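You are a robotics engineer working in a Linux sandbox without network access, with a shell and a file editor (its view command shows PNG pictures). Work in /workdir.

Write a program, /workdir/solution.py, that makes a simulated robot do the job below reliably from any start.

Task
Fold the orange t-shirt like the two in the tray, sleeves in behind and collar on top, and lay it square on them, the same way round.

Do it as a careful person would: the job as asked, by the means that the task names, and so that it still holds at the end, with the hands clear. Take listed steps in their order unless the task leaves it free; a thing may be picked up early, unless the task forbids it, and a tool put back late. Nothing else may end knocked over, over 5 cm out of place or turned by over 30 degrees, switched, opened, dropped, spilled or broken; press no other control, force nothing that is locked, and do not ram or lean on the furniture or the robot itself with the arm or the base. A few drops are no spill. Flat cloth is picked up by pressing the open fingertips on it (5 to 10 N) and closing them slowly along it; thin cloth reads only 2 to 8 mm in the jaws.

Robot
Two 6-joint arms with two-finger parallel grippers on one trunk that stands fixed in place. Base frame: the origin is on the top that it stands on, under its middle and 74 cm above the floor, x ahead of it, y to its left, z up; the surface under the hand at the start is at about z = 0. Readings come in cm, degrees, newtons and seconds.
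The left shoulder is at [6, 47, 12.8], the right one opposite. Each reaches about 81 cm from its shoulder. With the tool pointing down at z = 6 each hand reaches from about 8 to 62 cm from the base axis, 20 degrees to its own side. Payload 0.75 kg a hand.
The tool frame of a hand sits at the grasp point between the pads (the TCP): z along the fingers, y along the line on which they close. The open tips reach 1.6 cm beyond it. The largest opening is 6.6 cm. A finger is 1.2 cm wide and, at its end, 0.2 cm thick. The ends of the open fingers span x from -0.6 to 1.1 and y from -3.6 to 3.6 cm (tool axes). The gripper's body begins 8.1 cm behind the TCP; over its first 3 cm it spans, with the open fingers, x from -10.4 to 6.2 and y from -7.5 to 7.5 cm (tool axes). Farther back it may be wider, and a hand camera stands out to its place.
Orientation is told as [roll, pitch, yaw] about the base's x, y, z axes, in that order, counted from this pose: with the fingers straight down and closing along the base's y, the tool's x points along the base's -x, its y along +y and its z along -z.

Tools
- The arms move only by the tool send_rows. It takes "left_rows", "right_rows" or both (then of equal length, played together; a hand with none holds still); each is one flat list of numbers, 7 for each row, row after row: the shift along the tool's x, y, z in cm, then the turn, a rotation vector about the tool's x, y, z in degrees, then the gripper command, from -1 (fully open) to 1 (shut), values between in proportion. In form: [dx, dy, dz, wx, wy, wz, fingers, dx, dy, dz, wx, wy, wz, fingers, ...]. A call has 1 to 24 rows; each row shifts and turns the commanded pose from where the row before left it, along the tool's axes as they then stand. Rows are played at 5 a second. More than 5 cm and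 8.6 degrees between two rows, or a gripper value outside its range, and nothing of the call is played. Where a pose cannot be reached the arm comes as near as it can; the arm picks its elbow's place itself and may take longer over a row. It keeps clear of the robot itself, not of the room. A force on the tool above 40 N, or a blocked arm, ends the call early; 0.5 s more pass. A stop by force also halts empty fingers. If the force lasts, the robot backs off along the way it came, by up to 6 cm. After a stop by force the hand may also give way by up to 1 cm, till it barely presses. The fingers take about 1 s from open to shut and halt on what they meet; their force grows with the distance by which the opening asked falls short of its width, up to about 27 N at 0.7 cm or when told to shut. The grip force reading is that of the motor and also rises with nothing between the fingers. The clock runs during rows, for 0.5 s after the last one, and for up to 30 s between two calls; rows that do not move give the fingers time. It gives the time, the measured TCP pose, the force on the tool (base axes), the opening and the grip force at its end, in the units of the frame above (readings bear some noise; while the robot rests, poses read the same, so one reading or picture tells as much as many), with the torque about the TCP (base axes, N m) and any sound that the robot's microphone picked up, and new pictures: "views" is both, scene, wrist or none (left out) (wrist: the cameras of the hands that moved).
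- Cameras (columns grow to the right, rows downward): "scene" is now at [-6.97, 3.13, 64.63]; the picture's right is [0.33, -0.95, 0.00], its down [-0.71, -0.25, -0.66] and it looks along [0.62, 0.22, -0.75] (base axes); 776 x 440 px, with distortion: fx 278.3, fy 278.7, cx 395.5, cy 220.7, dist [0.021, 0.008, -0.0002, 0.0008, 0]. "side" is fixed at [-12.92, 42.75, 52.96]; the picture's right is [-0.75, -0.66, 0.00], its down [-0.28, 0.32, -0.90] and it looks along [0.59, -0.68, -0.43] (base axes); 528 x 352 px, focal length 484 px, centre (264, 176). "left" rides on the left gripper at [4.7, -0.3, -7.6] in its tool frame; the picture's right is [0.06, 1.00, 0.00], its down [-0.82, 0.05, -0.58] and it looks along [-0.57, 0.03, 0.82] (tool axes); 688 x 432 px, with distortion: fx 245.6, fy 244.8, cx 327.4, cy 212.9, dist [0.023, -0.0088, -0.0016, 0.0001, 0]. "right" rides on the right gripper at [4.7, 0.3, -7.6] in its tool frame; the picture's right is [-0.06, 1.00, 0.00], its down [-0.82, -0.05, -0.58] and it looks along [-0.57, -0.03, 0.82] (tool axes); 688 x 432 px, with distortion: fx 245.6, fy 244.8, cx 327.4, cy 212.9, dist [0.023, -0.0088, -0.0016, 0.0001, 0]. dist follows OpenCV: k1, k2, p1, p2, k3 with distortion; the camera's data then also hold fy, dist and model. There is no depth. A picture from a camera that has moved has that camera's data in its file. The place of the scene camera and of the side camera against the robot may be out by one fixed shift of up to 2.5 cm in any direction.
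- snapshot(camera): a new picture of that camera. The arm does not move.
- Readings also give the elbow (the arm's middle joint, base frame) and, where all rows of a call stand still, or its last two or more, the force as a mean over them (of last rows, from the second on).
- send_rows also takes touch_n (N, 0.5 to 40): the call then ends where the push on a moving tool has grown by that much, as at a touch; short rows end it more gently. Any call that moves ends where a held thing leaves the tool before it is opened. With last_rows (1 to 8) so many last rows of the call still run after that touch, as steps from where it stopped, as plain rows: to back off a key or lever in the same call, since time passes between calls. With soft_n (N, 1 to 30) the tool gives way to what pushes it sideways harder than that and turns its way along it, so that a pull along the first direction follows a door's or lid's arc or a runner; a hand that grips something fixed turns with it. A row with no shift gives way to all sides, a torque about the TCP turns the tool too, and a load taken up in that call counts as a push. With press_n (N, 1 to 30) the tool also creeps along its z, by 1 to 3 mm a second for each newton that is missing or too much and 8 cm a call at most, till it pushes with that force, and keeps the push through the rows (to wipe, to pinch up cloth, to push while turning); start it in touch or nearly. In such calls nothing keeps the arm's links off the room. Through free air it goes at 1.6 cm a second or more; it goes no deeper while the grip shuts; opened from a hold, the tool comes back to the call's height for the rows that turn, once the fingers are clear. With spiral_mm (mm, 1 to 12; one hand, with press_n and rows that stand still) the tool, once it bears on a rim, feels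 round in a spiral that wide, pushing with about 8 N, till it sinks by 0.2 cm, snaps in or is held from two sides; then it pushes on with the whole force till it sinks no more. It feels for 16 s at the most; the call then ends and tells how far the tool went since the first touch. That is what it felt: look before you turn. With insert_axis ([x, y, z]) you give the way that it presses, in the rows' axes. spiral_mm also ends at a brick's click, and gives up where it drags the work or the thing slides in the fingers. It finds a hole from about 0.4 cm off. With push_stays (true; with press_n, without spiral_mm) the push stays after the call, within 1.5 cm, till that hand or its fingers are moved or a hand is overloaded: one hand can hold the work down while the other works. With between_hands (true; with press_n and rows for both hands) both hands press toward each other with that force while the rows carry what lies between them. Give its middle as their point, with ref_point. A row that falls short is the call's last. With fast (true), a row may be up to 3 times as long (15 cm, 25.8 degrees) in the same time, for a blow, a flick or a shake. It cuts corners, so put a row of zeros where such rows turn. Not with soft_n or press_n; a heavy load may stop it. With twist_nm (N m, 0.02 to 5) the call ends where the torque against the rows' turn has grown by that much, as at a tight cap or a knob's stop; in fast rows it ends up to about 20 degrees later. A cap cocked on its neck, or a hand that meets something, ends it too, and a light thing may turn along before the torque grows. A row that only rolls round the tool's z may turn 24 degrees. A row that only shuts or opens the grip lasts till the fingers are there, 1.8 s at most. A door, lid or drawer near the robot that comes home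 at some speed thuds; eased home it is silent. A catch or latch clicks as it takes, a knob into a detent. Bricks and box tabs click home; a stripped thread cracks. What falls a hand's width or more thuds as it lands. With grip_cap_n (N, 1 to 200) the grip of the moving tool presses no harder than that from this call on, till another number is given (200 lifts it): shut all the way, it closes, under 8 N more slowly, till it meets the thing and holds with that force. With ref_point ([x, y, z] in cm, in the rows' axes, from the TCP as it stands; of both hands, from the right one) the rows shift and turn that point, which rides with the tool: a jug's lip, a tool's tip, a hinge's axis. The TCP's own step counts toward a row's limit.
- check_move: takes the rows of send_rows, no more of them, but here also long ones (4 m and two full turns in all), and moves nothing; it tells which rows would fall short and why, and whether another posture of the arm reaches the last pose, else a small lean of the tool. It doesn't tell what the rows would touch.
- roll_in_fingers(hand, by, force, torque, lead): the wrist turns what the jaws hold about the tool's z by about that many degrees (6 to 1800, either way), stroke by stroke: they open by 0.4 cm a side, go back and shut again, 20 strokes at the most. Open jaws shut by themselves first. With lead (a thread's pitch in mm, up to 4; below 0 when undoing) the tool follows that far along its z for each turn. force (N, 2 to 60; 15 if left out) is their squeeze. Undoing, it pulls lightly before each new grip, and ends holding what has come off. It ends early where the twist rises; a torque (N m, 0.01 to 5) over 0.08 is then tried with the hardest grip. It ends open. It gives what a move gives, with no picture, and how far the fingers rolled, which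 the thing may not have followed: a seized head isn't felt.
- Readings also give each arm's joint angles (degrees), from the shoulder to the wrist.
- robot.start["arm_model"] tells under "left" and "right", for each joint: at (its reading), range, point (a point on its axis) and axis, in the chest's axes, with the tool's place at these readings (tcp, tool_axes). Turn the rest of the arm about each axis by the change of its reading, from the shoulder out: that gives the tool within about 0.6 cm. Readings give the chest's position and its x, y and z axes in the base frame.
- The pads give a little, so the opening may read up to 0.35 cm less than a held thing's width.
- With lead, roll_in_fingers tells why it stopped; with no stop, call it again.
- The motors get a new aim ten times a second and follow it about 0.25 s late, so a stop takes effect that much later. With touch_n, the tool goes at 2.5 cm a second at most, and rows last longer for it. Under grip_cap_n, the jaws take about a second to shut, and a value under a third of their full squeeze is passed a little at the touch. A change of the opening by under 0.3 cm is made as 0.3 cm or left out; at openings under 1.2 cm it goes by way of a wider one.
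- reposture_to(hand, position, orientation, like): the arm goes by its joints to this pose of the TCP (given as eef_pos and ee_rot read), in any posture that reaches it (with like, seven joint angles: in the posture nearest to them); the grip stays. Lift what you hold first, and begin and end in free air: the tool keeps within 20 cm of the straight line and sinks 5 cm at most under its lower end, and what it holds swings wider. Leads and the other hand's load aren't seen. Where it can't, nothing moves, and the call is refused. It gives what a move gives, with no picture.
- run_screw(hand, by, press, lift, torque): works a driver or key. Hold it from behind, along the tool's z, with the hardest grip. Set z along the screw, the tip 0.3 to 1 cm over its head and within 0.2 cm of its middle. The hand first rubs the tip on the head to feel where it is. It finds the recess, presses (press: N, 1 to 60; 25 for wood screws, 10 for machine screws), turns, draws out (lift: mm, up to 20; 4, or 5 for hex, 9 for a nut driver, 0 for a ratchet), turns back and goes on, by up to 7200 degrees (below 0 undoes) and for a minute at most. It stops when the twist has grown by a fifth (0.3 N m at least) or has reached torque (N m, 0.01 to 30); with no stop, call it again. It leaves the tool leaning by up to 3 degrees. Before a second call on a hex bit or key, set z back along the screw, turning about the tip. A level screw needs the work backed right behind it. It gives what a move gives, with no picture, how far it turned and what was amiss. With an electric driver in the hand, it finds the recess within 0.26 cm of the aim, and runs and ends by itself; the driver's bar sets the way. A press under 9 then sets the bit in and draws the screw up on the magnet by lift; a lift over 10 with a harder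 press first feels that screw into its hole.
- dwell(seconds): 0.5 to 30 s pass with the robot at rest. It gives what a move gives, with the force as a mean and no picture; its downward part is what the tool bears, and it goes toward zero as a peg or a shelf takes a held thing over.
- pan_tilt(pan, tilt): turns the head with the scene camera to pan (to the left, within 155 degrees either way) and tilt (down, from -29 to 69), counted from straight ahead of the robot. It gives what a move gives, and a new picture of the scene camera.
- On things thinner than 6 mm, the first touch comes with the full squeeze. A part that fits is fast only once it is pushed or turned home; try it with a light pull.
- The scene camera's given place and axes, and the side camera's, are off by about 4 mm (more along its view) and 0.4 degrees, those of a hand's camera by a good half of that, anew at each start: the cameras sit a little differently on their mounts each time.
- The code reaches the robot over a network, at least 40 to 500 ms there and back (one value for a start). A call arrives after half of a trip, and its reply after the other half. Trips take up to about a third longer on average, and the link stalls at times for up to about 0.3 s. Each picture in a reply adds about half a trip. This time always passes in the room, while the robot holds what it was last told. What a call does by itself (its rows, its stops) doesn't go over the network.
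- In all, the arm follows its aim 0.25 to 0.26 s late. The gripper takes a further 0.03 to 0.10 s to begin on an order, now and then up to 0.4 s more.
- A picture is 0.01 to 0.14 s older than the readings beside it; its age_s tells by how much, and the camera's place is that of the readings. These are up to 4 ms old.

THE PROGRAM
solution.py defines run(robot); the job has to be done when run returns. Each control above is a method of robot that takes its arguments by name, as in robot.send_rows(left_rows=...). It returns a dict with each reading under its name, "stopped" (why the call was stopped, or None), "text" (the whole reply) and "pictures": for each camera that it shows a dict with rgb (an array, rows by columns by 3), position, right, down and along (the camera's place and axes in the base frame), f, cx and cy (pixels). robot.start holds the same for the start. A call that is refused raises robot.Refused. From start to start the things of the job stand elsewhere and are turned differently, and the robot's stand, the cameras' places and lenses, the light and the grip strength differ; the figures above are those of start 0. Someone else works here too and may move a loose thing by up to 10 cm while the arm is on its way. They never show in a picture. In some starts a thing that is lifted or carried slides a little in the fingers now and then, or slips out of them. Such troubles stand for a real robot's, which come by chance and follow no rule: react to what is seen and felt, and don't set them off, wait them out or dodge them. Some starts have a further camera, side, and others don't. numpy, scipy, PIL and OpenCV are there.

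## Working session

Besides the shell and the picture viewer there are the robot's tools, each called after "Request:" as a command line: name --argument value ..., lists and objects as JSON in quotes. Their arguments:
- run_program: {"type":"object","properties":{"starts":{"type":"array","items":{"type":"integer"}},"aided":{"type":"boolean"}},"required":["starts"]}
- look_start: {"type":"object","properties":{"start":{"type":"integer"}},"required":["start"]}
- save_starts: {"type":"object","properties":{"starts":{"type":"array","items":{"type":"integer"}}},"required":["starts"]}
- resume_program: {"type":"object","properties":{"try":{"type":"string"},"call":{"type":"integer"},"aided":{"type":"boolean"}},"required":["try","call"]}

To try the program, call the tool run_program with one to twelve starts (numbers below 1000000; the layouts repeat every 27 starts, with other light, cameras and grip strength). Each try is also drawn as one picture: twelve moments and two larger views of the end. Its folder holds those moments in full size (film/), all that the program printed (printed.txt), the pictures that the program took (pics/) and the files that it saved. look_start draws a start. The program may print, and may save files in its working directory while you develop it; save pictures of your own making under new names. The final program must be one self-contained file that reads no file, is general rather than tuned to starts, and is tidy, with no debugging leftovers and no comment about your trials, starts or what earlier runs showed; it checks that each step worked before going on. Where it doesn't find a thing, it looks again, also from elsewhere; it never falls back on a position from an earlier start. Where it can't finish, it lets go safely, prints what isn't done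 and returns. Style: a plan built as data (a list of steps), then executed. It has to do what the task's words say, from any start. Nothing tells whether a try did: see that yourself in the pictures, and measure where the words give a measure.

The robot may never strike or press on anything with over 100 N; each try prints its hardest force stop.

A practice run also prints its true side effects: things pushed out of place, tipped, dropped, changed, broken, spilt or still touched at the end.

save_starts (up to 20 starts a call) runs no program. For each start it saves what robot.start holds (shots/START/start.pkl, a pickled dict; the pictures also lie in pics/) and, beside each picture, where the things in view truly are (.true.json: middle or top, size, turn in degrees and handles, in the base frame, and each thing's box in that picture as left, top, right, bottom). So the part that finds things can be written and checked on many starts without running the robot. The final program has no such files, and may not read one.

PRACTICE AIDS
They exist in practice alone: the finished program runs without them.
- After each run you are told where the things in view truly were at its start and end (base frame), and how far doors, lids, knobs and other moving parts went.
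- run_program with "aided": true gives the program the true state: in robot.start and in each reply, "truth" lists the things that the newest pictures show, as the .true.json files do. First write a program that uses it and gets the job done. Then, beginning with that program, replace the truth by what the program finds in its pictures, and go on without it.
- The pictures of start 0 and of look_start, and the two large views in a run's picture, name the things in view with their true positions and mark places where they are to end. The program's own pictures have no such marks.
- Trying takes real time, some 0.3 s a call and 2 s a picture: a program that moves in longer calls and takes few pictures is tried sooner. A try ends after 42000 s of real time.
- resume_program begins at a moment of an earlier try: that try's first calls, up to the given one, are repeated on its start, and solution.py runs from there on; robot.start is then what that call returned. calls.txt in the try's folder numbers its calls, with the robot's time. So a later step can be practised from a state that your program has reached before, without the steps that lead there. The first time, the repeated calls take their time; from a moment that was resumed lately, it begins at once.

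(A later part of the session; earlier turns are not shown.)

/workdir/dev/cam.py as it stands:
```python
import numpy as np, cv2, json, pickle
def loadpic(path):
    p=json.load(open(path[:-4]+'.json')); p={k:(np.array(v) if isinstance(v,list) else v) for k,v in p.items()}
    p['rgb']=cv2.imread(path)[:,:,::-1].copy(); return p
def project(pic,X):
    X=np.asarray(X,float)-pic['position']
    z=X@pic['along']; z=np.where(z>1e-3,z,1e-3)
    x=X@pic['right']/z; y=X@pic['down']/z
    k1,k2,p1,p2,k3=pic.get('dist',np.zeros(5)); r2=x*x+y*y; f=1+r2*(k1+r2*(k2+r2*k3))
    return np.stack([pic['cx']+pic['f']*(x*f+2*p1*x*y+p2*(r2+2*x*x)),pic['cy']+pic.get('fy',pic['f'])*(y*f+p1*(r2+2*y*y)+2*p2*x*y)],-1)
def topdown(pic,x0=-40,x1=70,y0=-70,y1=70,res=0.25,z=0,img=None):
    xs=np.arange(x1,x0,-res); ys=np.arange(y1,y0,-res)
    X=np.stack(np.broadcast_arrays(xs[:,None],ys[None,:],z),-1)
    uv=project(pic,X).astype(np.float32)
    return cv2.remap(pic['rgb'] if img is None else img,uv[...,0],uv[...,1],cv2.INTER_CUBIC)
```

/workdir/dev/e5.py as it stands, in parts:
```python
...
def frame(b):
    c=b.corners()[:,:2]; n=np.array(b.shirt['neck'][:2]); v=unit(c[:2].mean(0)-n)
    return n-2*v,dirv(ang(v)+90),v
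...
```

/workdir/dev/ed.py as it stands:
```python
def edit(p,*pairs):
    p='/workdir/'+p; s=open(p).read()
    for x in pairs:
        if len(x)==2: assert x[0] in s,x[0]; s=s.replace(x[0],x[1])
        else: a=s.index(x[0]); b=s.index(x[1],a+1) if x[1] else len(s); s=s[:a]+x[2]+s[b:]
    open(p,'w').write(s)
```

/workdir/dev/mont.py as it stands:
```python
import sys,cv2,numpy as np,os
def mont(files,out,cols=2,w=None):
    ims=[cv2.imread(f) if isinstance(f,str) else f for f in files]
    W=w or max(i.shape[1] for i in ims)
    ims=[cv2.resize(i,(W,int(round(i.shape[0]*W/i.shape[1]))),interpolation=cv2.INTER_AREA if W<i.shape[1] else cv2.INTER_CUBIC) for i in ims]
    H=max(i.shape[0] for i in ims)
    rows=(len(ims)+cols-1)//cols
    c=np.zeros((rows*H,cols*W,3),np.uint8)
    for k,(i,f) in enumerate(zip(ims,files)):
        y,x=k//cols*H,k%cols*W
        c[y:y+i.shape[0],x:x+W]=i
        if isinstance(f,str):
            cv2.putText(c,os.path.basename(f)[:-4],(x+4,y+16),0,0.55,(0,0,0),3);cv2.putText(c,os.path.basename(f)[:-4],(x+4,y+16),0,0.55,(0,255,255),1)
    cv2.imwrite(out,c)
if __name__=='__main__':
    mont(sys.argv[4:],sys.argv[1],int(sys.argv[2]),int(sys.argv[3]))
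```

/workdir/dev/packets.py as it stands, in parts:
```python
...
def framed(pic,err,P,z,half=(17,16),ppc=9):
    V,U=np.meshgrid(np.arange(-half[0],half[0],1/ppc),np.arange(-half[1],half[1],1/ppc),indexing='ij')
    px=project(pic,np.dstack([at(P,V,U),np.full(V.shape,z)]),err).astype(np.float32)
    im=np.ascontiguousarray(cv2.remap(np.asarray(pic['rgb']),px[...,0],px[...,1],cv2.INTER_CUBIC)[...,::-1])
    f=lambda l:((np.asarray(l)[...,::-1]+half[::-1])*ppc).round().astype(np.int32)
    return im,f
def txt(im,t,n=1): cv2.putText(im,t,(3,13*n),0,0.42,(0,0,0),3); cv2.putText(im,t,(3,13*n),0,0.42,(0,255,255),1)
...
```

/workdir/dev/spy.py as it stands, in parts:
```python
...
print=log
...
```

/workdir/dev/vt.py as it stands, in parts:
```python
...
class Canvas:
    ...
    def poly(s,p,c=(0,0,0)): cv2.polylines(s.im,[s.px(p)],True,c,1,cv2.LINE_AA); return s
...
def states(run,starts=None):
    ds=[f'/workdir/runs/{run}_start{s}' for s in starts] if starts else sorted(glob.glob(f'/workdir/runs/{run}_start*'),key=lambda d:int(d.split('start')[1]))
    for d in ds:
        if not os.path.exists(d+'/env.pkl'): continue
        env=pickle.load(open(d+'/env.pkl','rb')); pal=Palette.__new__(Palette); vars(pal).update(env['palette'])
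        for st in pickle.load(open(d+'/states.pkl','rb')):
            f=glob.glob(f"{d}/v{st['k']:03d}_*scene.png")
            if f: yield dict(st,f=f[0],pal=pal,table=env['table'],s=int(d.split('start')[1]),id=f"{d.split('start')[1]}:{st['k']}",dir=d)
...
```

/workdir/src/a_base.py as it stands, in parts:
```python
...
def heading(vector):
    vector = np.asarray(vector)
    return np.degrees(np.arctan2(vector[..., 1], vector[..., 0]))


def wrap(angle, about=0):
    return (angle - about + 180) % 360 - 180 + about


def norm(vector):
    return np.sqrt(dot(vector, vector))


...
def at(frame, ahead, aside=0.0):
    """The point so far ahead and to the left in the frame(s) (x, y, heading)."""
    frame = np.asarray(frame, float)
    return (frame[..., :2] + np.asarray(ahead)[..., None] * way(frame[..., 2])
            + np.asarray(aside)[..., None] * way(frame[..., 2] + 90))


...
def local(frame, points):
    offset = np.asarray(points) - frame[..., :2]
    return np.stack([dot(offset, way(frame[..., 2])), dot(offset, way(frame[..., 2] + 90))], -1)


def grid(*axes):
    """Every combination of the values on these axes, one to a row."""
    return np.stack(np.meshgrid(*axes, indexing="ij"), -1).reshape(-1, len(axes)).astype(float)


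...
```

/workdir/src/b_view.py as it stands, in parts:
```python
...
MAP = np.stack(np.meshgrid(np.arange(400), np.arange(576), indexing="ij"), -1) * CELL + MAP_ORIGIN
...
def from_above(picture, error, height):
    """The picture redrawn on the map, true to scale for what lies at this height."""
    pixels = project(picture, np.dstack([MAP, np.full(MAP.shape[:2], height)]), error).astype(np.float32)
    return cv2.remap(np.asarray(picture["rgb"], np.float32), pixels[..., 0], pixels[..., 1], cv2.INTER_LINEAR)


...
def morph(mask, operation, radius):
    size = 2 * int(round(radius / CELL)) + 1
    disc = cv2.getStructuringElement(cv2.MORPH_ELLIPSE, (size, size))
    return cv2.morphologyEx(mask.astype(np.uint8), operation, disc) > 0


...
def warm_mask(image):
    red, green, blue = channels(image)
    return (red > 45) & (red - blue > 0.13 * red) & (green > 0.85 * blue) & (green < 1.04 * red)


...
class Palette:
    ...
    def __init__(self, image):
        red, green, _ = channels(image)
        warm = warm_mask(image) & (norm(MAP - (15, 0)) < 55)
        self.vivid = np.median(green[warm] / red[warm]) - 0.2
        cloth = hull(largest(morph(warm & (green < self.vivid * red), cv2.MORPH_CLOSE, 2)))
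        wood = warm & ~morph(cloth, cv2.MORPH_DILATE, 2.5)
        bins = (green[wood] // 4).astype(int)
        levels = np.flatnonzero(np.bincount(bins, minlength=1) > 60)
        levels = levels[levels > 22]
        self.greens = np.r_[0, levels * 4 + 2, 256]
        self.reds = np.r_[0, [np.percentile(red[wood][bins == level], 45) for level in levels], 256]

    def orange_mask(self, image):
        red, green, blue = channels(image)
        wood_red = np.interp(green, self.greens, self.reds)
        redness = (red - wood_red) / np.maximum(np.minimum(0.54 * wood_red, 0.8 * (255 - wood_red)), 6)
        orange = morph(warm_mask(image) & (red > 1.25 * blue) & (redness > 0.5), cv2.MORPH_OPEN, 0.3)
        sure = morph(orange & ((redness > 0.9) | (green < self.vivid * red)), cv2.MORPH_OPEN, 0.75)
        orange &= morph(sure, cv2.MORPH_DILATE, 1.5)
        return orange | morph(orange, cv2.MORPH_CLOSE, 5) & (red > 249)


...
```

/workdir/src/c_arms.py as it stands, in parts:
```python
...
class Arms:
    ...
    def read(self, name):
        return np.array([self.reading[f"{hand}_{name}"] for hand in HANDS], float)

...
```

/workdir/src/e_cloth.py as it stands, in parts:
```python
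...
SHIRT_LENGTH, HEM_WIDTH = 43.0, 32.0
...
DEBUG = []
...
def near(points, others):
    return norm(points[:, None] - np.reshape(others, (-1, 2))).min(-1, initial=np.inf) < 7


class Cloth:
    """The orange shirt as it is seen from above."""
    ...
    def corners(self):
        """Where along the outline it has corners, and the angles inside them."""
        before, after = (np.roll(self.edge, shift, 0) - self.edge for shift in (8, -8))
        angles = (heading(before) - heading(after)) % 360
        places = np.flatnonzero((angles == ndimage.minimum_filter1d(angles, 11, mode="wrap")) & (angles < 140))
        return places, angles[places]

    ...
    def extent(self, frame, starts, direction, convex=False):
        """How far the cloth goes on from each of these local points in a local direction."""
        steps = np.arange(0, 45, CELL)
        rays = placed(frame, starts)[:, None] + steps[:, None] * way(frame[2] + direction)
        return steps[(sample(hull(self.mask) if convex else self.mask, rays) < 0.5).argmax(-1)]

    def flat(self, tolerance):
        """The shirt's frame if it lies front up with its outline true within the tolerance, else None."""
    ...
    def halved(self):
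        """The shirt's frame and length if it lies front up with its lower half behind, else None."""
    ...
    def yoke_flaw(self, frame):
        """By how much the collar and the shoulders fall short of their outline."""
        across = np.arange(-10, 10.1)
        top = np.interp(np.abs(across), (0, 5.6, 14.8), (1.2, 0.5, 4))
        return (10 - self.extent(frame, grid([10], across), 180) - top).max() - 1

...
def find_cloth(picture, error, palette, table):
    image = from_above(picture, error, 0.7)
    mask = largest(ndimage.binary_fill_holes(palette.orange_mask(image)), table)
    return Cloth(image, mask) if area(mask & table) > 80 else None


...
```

View /workdir/tmp/m.png

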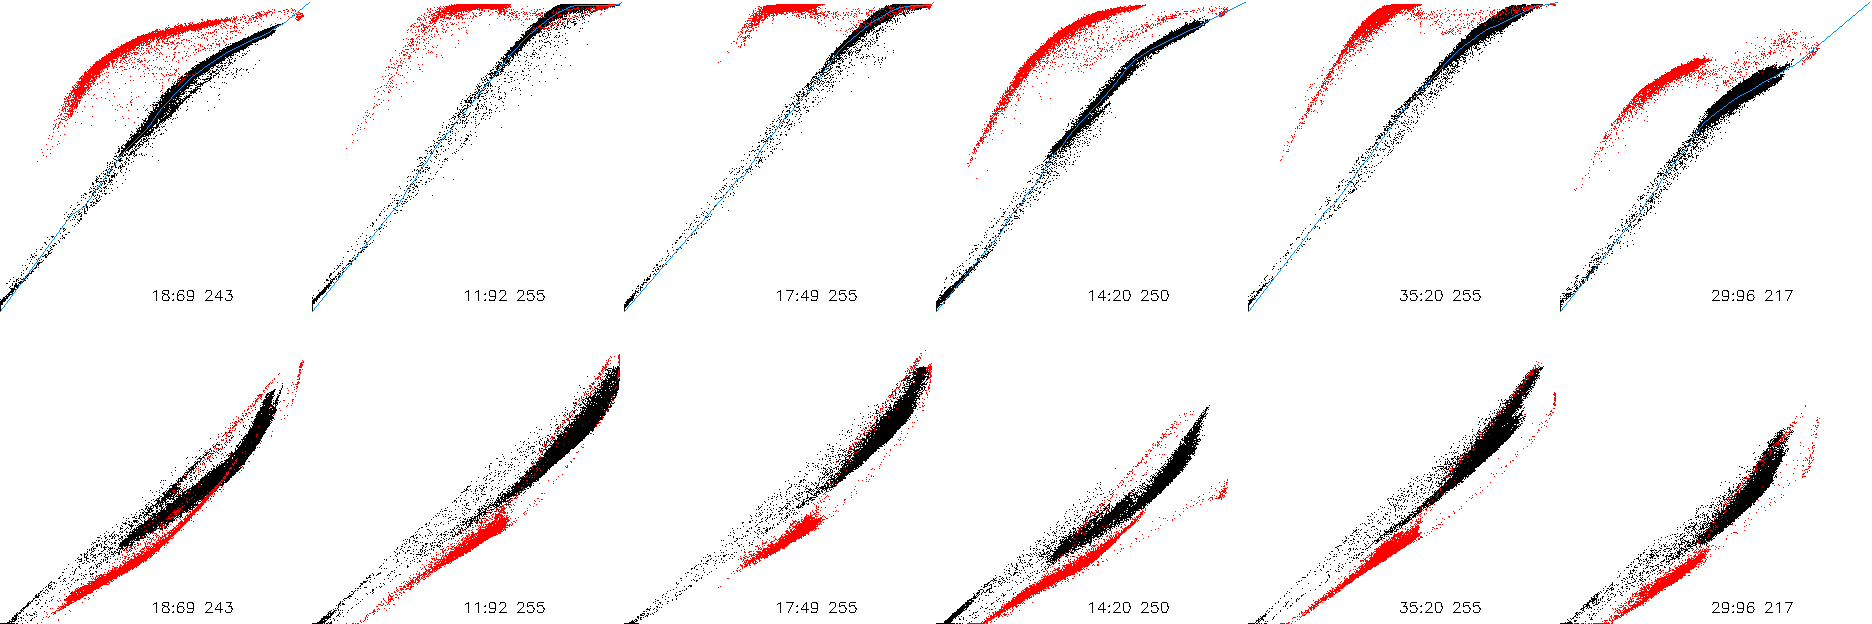

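```bash
cd /workdir && for s in 23 31 37 39; do echo == $s; grep '!!' runs/028_start$s/log.txt | cut -c1-420; done; echo; sed -n '/^93 /,/^100 /p' runs/028_start17/log.txt | cut -c1-150; sed -n '/^73 /,/^79 /p' runs/028_start37/log.txt | cut -c1-150;  sed -n '/^12 /,/^19 /p' runs/028_start29/log.txt | cut -c1-150
```

```text
== 23
38 fold_half.release t=120.5 |l 10.1,-16.7,2.5 F0 w2.18 |r 33.2,-30.4,1.9 F-2 w2.16 !! None left hand out of reach, approached as far as the arm can: row 4 (row 4: the arm would meet the robot's body; short by 0.3 cm and 7.0 degrees)
== 31
13 hang_by_two.pinch t=32.2 |l 11.7,19.2,16.6 F-2 w3.98 |r 33.7,5.2,16.7 F2 w4.03 !! None right hand out of reach, approached as far as the arm can: row 2 (row 2: the arm is stretched; short by 0.8 cm and 8.0 degrees)
16 hang_by_two.pinch t=40.9 |l 11.4,18.7,16.9 F-1 w3.98 |r 33.2,5.4,17.0 F0 w4.03 !! None right hand out of reach, approached as far as the arm can: row 2 (row 2: the arm is stretched; short by 0.6 cm and 5.0 degrees)
== 37
8 open_out.hang_by_two t=27.1 |l -16.9,5.9,38.3 F-8 w0.35 |r -15.5,-20.9,35.5 F8 w0.48 !! None left hand out of reach, approached as far as the arm can: row 9 (row 9: the arm would meet the robot's body; short by 2.3 cm and 5.0 degrees)
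9 open_out.hang_by_two t=28.1 |l -17.2,5.8,37.8 F12 w0.35 |r -14.2,-21.0,34.7 F6 w0.48 !! None left hand out of reach, approached as far as the arm can: row 1 (row 1: the arm would meet the robot's body; short by 1.3 cm and 6.0 degrees)
12 let_go.trail t=36.1 |r 8.6,-29.9,43.9 F4 w0.48 !! None right hand out of reach, approached as far as the arm can: row 11 (row 11: joint 5 at its end (1 is at the shoulder); short by 1.3 cm and 8.0 degrees)
13 let_go.trail t=38.2 |r 18.2,-29.4,42.0 F-9 w0.48 !! None right hand out of reach, approached as far as the arm can: row 6 (row 6: joint 5 at its end (1 is at the shoulder); short by 0.4 cm and 3.0 degrees)
43 fold_half.release t=113.6 |l 10.6,-16.2,1.3 F1 w2.24 |r 33.1,-30.5,1.6 F-3 w2.24 !! None left hand out of reach, approached as far as the arm can: row 3 (row 3: the arm would meet the robot's body; short by 0.3 cm and 7.0 degrees)
76 make_room.slide_tray t=212.6 |l 38.6,32.1,0.6 F0 w0.35 !! stopped in row 7 (left hand): the force on the tool passed its limit at 40 N (the readings are from after the stop); the commanded pose is now the measured one 
== 39
13 hang_by_two.pinch t=31.7 |l 11.6,19.0,17.3 F5 w4.02 |r 33.8,4.5,17.3 F-1 w3.96 !! None right hand out of reach, approached as far as the arm can: row 1 (row 1: the arm is stretched; short by 1.0 cm and 7.0 degrees)
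87 hang_by_two.pinch t=248.2 |l 6.7,4.7,2.7 F12 w3.9 |r 18.9,-15.8,0.4 F14 w3.99 !! None left hand out of reach, approached as far as the arm can: row 1 (row 1: the arm would meet the robot's body; short by 2.3 cm and 0.0 degrees)

93 hang_by_one.pinch t=231.1 cpu=1.1 |l 41.7,25.0,9.3 F3 w3.98
94 hang_by_one.pinch t=232.3 |l 41.5,25.0,6.0 F3 w3.98
95 pinch.shut t=238.0 |l 41.4,24.9,5.6 F4 w0.08
96 hang_by_one.trail t=242.1 |l 11.0,15.5,52.9 F-1 w0.08
97 hang_by_one.trail t=246.2 |l 33.0,-23.7,1.5 F2 w0.08
98 trail.release t=247.8 |l 33.1,-23.9,1.8 F3 w3.98
99 trail.release t=251.0 |l 34.4,-25.4,7.3 F-7 w3.98
100 attempt.look t=255.3
73 make_room.slide_tray t=203.1 cpu=1.0 |l 36.1,20.2,3.9 F4 w2.62
74 make_room.slide_tray t=204.5 |l 36.3,20.4,0.6 F4 w2.62
75 slide_tray.shut t=210.3 |l 36.1,20.3,0.5 F12 w1.18
76 make_room.slide_tray t=212.6 |l 38.6,32.1,0.6 F0 w0.35 !! stopped in row 7 (left hand): the force on the tool passed its limit at 40 N (the reading
Setback while trying to have the middle of the table free: stopped in row 7 (left hand): the force on the tool passed its limit at 40 N (the readings 
77 let_go.release t=213.9 |l 38.8,31.9,0.6 F1 w2.56
78 let_go.release t=215.3 |l 38.6,31.9,8.5 F-5 w2.56
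79 attempt.look t=220.2
12 hang_by_two.pinch t=34.2 cpu=0.5 |l 32.3,-17.0,4.0 F2 w4.0 |r 61.2,-17.3,3.3 F-1 w3.97
13 hang_by_two.pinch t=35.1 |l 32.5,-17.4,2.0 F15 w4.0 |r 61.6,-17.2,0.3 F4 w3.97
14 hang_by_two.pinch t=35.9 |l 32.5,-17.5,2.1 F14 w4.03 |r 61.6,-17.2,0.1 F8 w3.97
15 hang_by_two.pinch t=36.7 |l 32.5,-17.5,2.0 F15 w4.03 |r 61.6,-17.2,0.1 F12 w4.0
16 pinch.shut t=42.2 |l 33.1,-17.4,1.9 F14 w0.32 |r 62.1,-18.0,0.0 F10 w0.03
Setback while trying to spread the shirt, front up: a hand has no hold on the shirt
17 let_go.release t=43.4 |l 32.7,-17.7,2.0 F13 w2.52 |r 61.9,-16.7,0.1 F7 w2.58
18 let_go.release t=44.6 |l 32.6,-16.7,5.4 F-3 w2.61 |r 61.8,-17.4,5.2 F0 w2.64
19 attempt.look t=49.2
```

```bash
cd /workdir && cat > tmp/y.py <<'E'
exec(open('/workdir/dev/vt.py').read())
d='runs/028_start37'
for k,tag,r in pickle.load(open(d+'/rec.pkl','rb')):
    if 73<=k<=77: print(k,r['left_eef_pos'],r['left_ee_rot'],r['left_wrist_force'],r['left_gripper_width'],r['left_joint angles'],[ (t['centre'],t['yaw']) for t in r['truth'] if t['name']=='ironing tray'])
mont([cv2.imread(glob.glob(f'{d}/v{k:03d}*scene.png')[0])[60:420,80:600] for k in (72,73,79)],'tmp/m.png',3)
E
python3 tmp/y.py
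```

```text
73 [36.37, 20.18, 5.44] [9.7, 0.7, 82.5] [2.3, -0.6, 3.5] 2.62 [38.7, 21.2, 0.0, 95.4, 5.9, 71.3, 118.8] [([24.8, 22.1, 0.7], -7.0)]
74 [36.52, 20.39, 2.17] [9.4, 0.8, 82.4] [2.7, -1.6, 4.5] 2.62 [38.3, 24.1, 0.0, 97.9, 6.1, 65.8, 117.7] [([24.8, 22.1, 0.7], -7.0)]
75 [36.37, 20.34, 2.06] [9.8, 1.0, 82.3] [-0.4, 0.7, 12.3] 1.18 [38.4, 24.2, 0.0, 98.0, 6.4, 65.9, 117.6] [([25.2, 21.9, 0.7], -7.0)]
76 [38.75, 32.27, 2.19] [8.0, 3.1, 121.9] [-6.4, 2.5, 0.1] 0.35 [19.7, 14.0, 0.0, 114.1, 10.1, 54.8, 135.3] [([28.6, 26.4, 0.7], 30.0)]
77 [38.91, 32.13, 2.23] [7.7, 3.4, 121.3] [-5.8, 2.5, 1.4] 2.56 [19.8, 14.2, 0.0, 113.7, 10.0, 54.7, 134.9] [([28.7, 26.3, 0.7], 30.0)]
```

View /workdir/tmp/m.png

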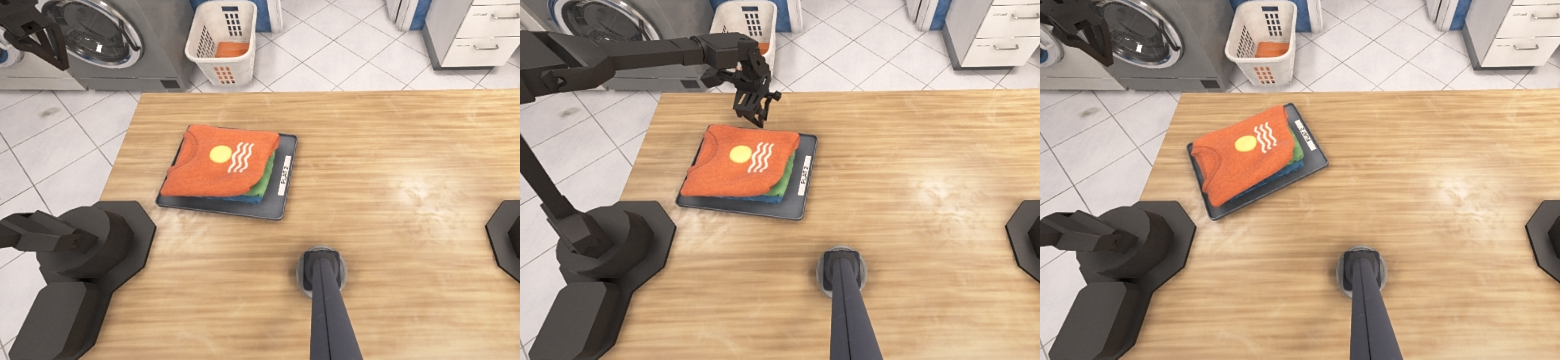

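```bash
cd /workdir && python3 - <<'E'
exec(open('dev/ed.py').read())
edit('src/b_view.py',('        redness = (red - wood_red)','        orange &= morph(sure','''        excess, brightest = red - wood_red, min(np.percentile(red, 99.8) + 10, 255)
        redness = excess / np.maximum(np.minimum(0.54 * wood_red, 0.8 * (brightest - wood_red)), 6)
        orange = morph(warm_mask(image) & (red > 1.25 * blue) & (redness > 0.5), cv2.MORPH_OPEN, 0.3)
        sure = morph(orange & ((redness > 0.9) | (excess > 14)), cv2.MORPH_OPEN, 0.75)
'''),('''        self.vivid = np.median(green[warm] / red[warm]) - 0.2
''','''        vivid = np.median(green[warm] / red[warm]) - 0.2
'''),('green < self.vivid * red','green < vivid * red'))
E
cat > tmp/y.py <<'E'
exec(open('/workdir/dev/vt.py').read())
out=[]
for run in ('025','028'):
  for st in states(run):
    if 'edge' not in st or st['on_pile']: continue
    pic=loadpic(st['f']); c=find_cloth(pic,st['error'],st['pal'],st['table'])
    out.append((abs(c.area-st['area']),run,st,c))
out.sort(key=lambda x:-x[0]); print([(r,s['id'],round(c.area-s['area'])) for d,r,s,c in out[:30]])
mont([Canvas(from_above(loadpic(st['f']),st['error'],.7),0,66,-34,34,4.5,r+st['id']).poly(st['edge'],(0,255,0)).poly(c.edge,(255,0,0)).im for d,r,st,c in out[:24:2]],'tmp/m.png',6)
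for d,r,s,c in out: s.pop('pal'); s['table']=np.packbits(s['table'])
pickle.dump([(r,s,dict(vars(c),mask=np.packbits(c.mask),cells=None)) for d,r,s,c in out],open('tmp/cloths.pkl','wb'))
E
python3 tmp/y.py
```

```text
[('025', '21:40', 229), ('025', '21:68', 227), ('025', '21:64', 227), ('025', '21:48', 226), ('025', '21:76', 226), ('025', '21:44', 226), ('025', '21:56', 226), ('025', '21:60', 226), ('025', '21:80', 225), ('025', '21:88', 225), ('025', '21:72', 225), ('025', '21:36', 224), ('025', '21:52', 224), ('025', '21:84', 224), ('028', '18:73', 185), ('028', '18:69', 184), ('028', '18:95', 148), ('025', '21:18', 145), ('028', '18:82', 141), ('028', '18:86', 141), ('028', '18:60', 108), ('025', '21:10', 105), ('028', '18:42', 94), ('028', '18:23', 93), ('025', '21:27', 89), ('025', '21:2', 76), ('028', '18:51', 63), ('028', '39:2', 51), ('028', '29:29', 36), ('028', '29:69', 32)]
```

View /workdir/tmp/m.png

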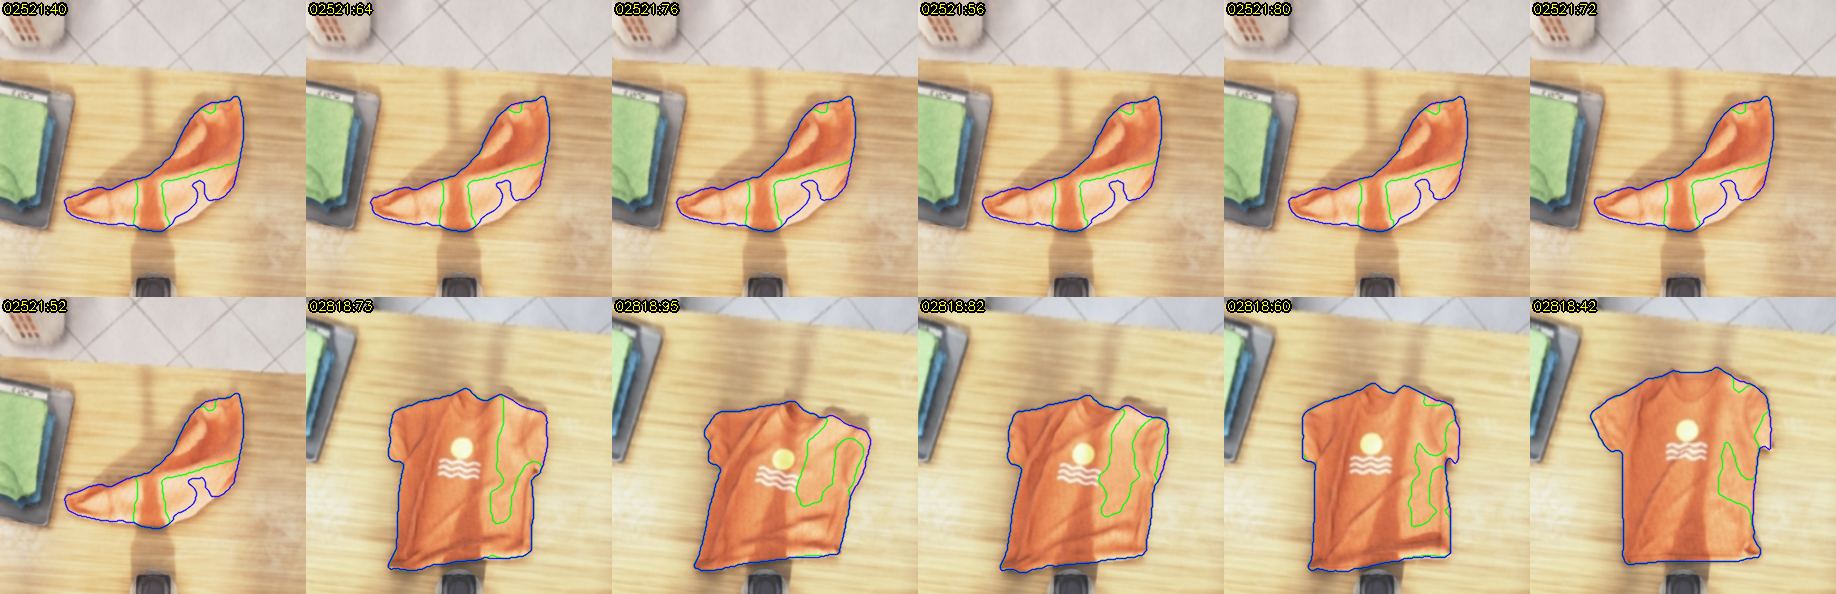

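```bash
cd /workdir && python3 - <<'E'
exec(open('dev/ed.py').read())
edit('src/b_view.py',('''        orange = morph(warm_mask(image) & (red > 1.25 * blue) & (redness > 0.5), cv2.MORPH_OPEN, 0.3)
''','''        tinted = warm_mask(image) & ((red > 1.25 * blue) | (excess > 7))
        orange = morph(tinted & (redness > 0.5), cv2.MORPH_OPEN, 0.3)
'''))
E
cat > dev/cl.py <<'E'
exec(open('/workdir/dev/vt.py').read())
def cloths():
    for r,s,v in sorted(pickle.load(open('/workdir/tmp/cloths.pkl','rb')),key=lambda x:(x[0],x[1]['s'],x[1]['k'])):
        c=Cloth.__new__(Cloth); vars(c).update(v); un=lambda m:np.unpackbits(m)[:400*576].reshape(400,576)>0
        c.mask=un(v['mask']); c.cells=MAP[c.mask]; s['table']=un(s['table']); yield r,s,c
E
cat > tmp/y.py <<'E'
exec(open('/workdir/dev/cl.py').read())
def cands(self):
        places,ang = self.corners(); A=dict(zip(places,ang))
        for first, last in grid(places, places).astype(int):
            stretch = np.roll(self.edge, -first, 0)[:(last - first) % len(self.edge) + 1]
            ends = stretch[[0, -1]]
            width, inward = norm(ends[1] - ends[0]), np.r_[ends.mean(0), heading(ends[1] - ends[0]) + 90]
            if not 23 < width < 35 or (self.frame is not None and local(self.frame, inward[:2])[0] < 31): continue
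            bow = np.abs(local(inward, stretch)[:, 0]).mean()
            starts = grid((4, 8, 12, 15), [0])
            widths = self.extent(inward, starts, 90) + self.extent(inward, starts, -90)
            fault = ((width + 1 - HEM_WIDTH) / 4) ** 2 + (bow / 1.1) ** 2 + np.mean(((widths + 1 - HEM_WIDTH) / 3.5) ** 2)
            yield fault,ends,width,bow,widths,(A[first],A[last])
last=None
for r,s,c in cloths():
    if c.frame is not None or r!='028': continue
    k=np.array(s['truth']['orange t-shirt']['own_corners'])[:2,:2]
    if last is not None and norm(k-last).max()<1: continue
    last=k; o=[]
    for f,e,w,b,ws,a in sorted(cands(c),key=lambda x:x[0]):
        T=min(norm(e-k).max(),norm(e[::-1]-k).max())<5
        if f<5 or T: o.append(f"{'T' if T else 'f'} {f:.1f} h{near(e,s['held']).sum()} w{w:.0f} b{b:.1f} {ws.round().astype(int).tolist()} a{a[0]:.0f},{a[1]:.0f}")
    if o: print(s['id'],s['act'][:4],round(c.area),' | '.join(o))
ims=[]
for st in states('028',[39,29]):
    if st['id'] in('39:2','29:29','29:69','29:96'): pic=loadpic(st['f']); ims.append(Canvas(from_above(pic,st['error'],.7),0,70,-34,34,4,st['id']).poly(st['edge'],(0,255,0)).poly(find_cloth(pic,st['error'],st['pal'],st['table']).edge,(255,0,0)).im)
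for st in states('025',[21]):
    if st['id'] in('21:40','21:18'): pic=loadpic(st['f']); ims.append(Canvas(from_above(pic,st['error'],.7),0,70,-34,34,4,st['id']).poly(st['edge'],(0,255,0)).poly(find_cloth(pic,st['error'],st['pal'],st['table']).edge,(255,0,0)).im)
mont(ims,'tmp/m.png',6)
E
python3 tmp/y.py
```

```text
11:11 open 999 f 0.5 h1 w31 b0.7 [31, 30, 30, 30] a102,115 | f 2.6 h1 w27 b1.2 [32, 32, 30, 30] a112,115 | T 2.7 h0 w31 b1.8 [32, 32, 31, 30] a115,108 | f 3.5 h1 w27 b1.1 [38, 37, 31, 30] a108,124 | T 456.2 h0 w31 b21.4 [0, 0, 0, 0] a108,115
11:22 spre 1152 T 0.1 h1 w31 b0.3 [32, 32, 30, 32] a101,74 | T 454.2 h1 w31 b21.3 [0, 0, 0, 0] a74,101
11:83 open 1123 T 1.3 h0 w32 b1.1 [33, 32, 32, 31] a100,108 | f 3.3 h2 w33 b1.8 [33, 33, 29, 30] a86,89 | T 518.8 h0 w32 b23.1 [0, 0, 0, 0] a108,100
14:11 open 897 T 1.0 h0 w29 b0.9 [31, 31, 30, 30] a113,119 | f 1.7 h1 w29 b1.3 [32, 32, 29, 28] a119,75 | f 3.3 h0 w28 b1.1 [35, 35, 26, 26] a96,113 | f 3.4 h1 w34 b1.3 [34, 26, 26, 28] a110,113 | T 436.0 h0 w29 b20.8 [0, 0, 0, 0] a119,113
14:71 open 612 f 0.5 h2 w29 b0.4 [30, 31, 31, 29] a93,107
14:79 spre 626 f 0.7 h2 w29 b0.7 [32, 32, 32, 32] a113,95 | f 4.5 h0 w24 b0.9 [30, 34, 36, 35] a114,109
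14:88 spre 650 f 0.6 h2 w31 b0.6 [33, 33, 32, 31] a89,127 | f 4.8 h0 w27 b2.1 [30, 30, 31, 32] a132,129
14:97 open 617 T 13.6 h1 w26 b2.0 [28, 27, 19, 15] a129,98 | T 294.7 h1 w26 b16.1 [0, 0, 0, 0] a98,129
15:11 open 871 T 0.9 h0 w29 b0.7 [31, 30, 30, 29] a100,115 | f 2.0 h1 w30 b0.9 [31, 29, 26, 25] a115,90 | f 3.6 h1 w28 b1.3 [36, 34, 28, 26] a108,100 | T 440.2 h0 w29 b20.9 [0, 0, 0, 0] a115,100
15:81 open 605 f 1.4 h2 w31 b1.3 [32, 32, 32, 32] a116,77 | f 2.2 h0 w25 b0.4 [31, 32, 32, 31] a112,137
17:11 open 906 f 1.0 h1 w32 b0.7 [32, 32, 29, 27] a106,75 | f 2.0 h1 w27 b0.9 [32, 32, 29, 27] a106,130 | T 3.7 h0 w30 b2.1 [31, 31, 30, 29] a128,106 | f 4.4 h1 w32 b2.1 [31, 26, 28, 30] a125,128 | T 423.0 h0 w30 b20.4 [0, 0, 0, 0] a106,128
17:40 spre 567 T 42.8 h0 w30 b2.0 [27, 32, 0, 0] a139,71 | T 147.6 h0 w30 b9.1 [0, 0, 0, 0] a71,139
18:11 open 882 f 1.1 h1 w31 b0.7 [30, 28, 27, 28] a74,117 | f 1.7 h1 w34 b0.7 [34, 33, 29, 28] a119,79 | T 2.1 h0 w29 b1.5 [32, 31, 30, 29] a117,119 | T 425.4 h0 w29 b20.5 [0, 0, 0, 0] a119,117
18:23 spre 1053 f 0.7 h2 w32 b0.8 [31, 32, 32, 32] a103,105 | f 1.9 h2 w29 b1.4 [34, 31, 32, 32] a103,112 | T 2.6 h1 w31 b1.0 [32, 30, 30, 40] a98,103 | T 387.9 h1 w31 b19.3 [0, 0, 0, 0] a103,98
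20:13 open 941 T 2.2 h0 w29 b1.5 [31, 31, 30, 29] a114,123 | f 2.5 h1 w28 b1.5 [32, 32, 30, 28] a123,91 | f 2.6 h1 w34 b0.8 [36, 36, 29, 26] a106,114 | f 4.8 h0 w27 b1.5 [36, 37, 36, 28] a80,114 | T 449.7 h0 w29 b21.2 [0, 0, 0, 0] a123,114
20:84 open 867 f 1.1 h2 w29 b0.7 [31, 33, 34, 34] a92,131 | T 2.0 h1 w31 b1.1 [30, 29, 27, 26] a105,92 | T 362.8 h1 w31 b18.5 [0, 0, 0, 0] a92,105
20:93 spre 1335 T 1.5 h2 w30 b1.3 [30, 30, 31, 31] a120,87 | f 4.8 h0 w26 b1.2 [31, 35, 37, 38] a104,136 | T 591.6 h2 w30 b24.9 [0, 0, 0, 0] a87,120
23:11 open 932 f 0.9 h1 w31 b0.8 [32, 31, 29, 27] a109,90 | T 1.0 h0 w30 b1.0 [32, 32, 31, 30] a114,109 | f 3.1 h1 w35 b1.1 [35, 30, 26, 26] a110,114 | f 4.5 h0 w27 b1.5 [26, 36, 29, 26] a89,114 | T 452.1 h0 w30 b21.3 [0, 0, 0, 0] a109,114
23:104 open 1345 T 0.3 h1 w29 b0.3 [31, 32, 32, 32] a85,99 | f 3.8 h1 w31 b1.5 [35, 35, 35, 38] a134,100 | T 598.5 h1 w29 b25.1 [0, 0, 0, 0] a99,85
29:11 open 880 f 1.1 h1 w29 b0.8 [31, 30, 28, 28] a93,124 | f 1.2 h1 w33 b0.8 [34, 30, 28, 28] a116,97 | T 2.8 h0 w29 b1.7 [31, 31, 30, 28] a124,116 | T 410.5 h0 w29 b20.0 [0, 0, 0, 0] a116,124
29:19 spre 887 f 0.7 h1 w30 b0.7 [31, 30, 28, 29] a95,123 | f 0.9 h1 w32 b0.8 [33, 32, 29, 29] a120,86 | T 2.9 h0 w28 b1.6 [30, 31, 30, 29] a123,120 | T 409.3 h0 w28 b20.0 [0, 0, 0, 0] a120,123
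29:29 spre 1242 T 0.9 h1 w30 b1.0 [32, 31, 31, 30] a115,116 | f 3.4 h0 w26 b0.6 [30, 31, 35, 38] a119,65 | T 550.8 h1 w30 b23.9 [0, 0, 0, 0] a116,115
29:48 open 1039 f 3.9 h0 w31 b1.8 [34, 36, 36, 34] a135,108
29:58 spre 926 f 3.8 h1 w33 b0.9 [41, 37, 34, 32] a91,123
29:69 spre 1105 f 0.6 h2 w30 b0.6 [32, 30, 32, 34] a76,124 | T 7.4 h0 w23 b1.5 [26, 26, 26, 27] a110,135 | T 546.8 h0 w23 b23.7 [0, 0, 0, 0] a135,110
29:86 open 900 T 3.1 h1 w30 b0.6 [30, 26, 24, 23] a99,81 | T 496.1 h1 w30 b22.5 [0, 0, 0, 0] a81,99
31:11 open 886 f 1.7 h1 w29 b1.0 [32, 30, 28, 26] a122,90 | T 1.7 h0 w28 b1.2 [31, 31, 30, 29] a119,122 | f 3.3 h1 w27 b1.2 [36, 35, 28, 26] a122,119 | f 4.7 h1 w35 b1.8 [33, 28, 26, 28] a123,119 | T 428.9 h0 w28 b20.6 [0, 0, 0, 0] a122,119
31:87 open 914 T 1.3 h1 w30 b0.6 [30, 28, 27, 26] a90,89 | f 3.9 h2 w33 b1.5 [24, 35, 34, 34] a89,108 | f 4.6 h1 w30 b0.6 [29, 21, 23, 25] a108,81 | T 470.7 h1 w30 b21.8 [0, 0, 0, 0] a89,90
31:98 spre 1274 T 0.3 h2 w31 b0.6 [32, 31, 31, 31] a73,108 | T 587.1 h2 w31 b24.8 [0, 0, 0, 0] a108,73
31:107 spre 1439 T 0.3 h2 w30 b0.4 [32, 32, 32, 32] a106,101 | T 655.4 h2 w30 b26.4 [0, 0, 0, 0] a101,106
35:11 open 923 T 0.5 h0 w29 b0.5 [31, 31, 30, 30] a104,98 | f 1.1 h1 w31 b0.9 [31, 30, 29, 27] a98,78 | f 4.3 h0 w27 b1.2 [36, 37, 29, 25] a101,104 | T 461.4 h0 w29 b21.5 [0, 0, 0, 0] a98,104
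35:80 open 1255 f 2.6 h1 w27 b0.3 [30, 31, 31, 39] a125,80
35:90 spre 1101 f 1.8 h2 w30 b1.3 [31, 30, 30, 28] a109,120
35:99 spre 1175 T 0.2 h2 w30 b0.3 [32, 32, 31, 30] a107,102 | T 579.5 h2 w30 b24.6 [0, 0, 0, 0] a102,107
39:11 open 902 f 1.8 h1 w30 b1.3 [32, 32, 30, 28] a110,91 | T 1.9 h0 w30 b1.4 [31, 30, 30, 29] a107,110 | f 2.3 h1 w34 b0.8 [35, 29, 26, 28] a115,107 | T 442.4 h0 w30 b21.0 [0, 0, 0, 0] a110,107
39:102 open 648 f 1.2 h0 w31 b0.7 [30, 32, 28, 26] a99,65
```

View /workdir/tmp/m.png

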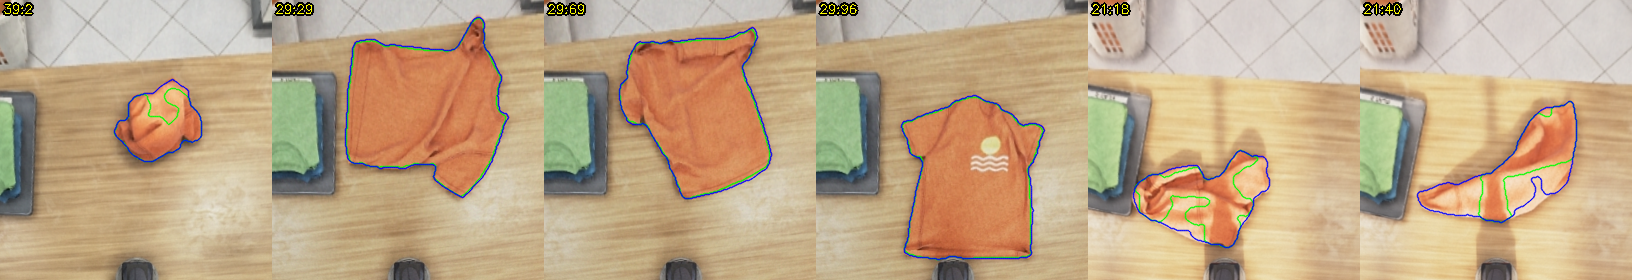

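```bash
cd /workdir && cat > tmp/y.py <<'E'
exec(open('/workdir/dev/cl.py').read())
from packets import framed,txt
ims=[];ims2=[];prev=None
for r,s,c in cloths():
    if s['act']=='fold_half' and c.halved():
        F,L=c.halved(); u=grid([12],[-9,-8,-7,7,8,9]); e=c.extent(F,u,180)+c.extent(F,u,0)
        im,px=framed(loadpic(s['f']),s['error'],np.r_[at(F,11),F[2]],1.0,(15,24),5.3); txt(im,f"{s['id']} L{L:.1f} sk{e[:3].mean()-e[3:].mean():.1f} m{e.mean():.1f} pr{wrap(F[2]-c.frame[2]):.0f} y{c.yoke_flaw(F):.1f}")
        for p in np.array(s['truth']['orange t-shirt']['own_corners'])[:2,:2]: cv2.circle(im,tuple(map(int,px(local(F,p)-(11,0)))),3,(255,0,0),-1)
        ps,pc=prev; G=pc.flat(99); i2,px=framed(loadpic(ps['f']),s['error'],np.r_[at(G,22),G[2]],.7,(25,24),5.3); txt(i2,str(np.round(DEBUG,1)))
        cv2.polylines(i2,[px([(0.6,-13.7),(0.6,13.7)])],False,(0,0,0),1)
        ims.append(np.vstack([i2,im]))
    prev=s,c
mont(ims,'tmp/m.png',7)
E
python3 tmp/y.py
```

```text
(no output)
```

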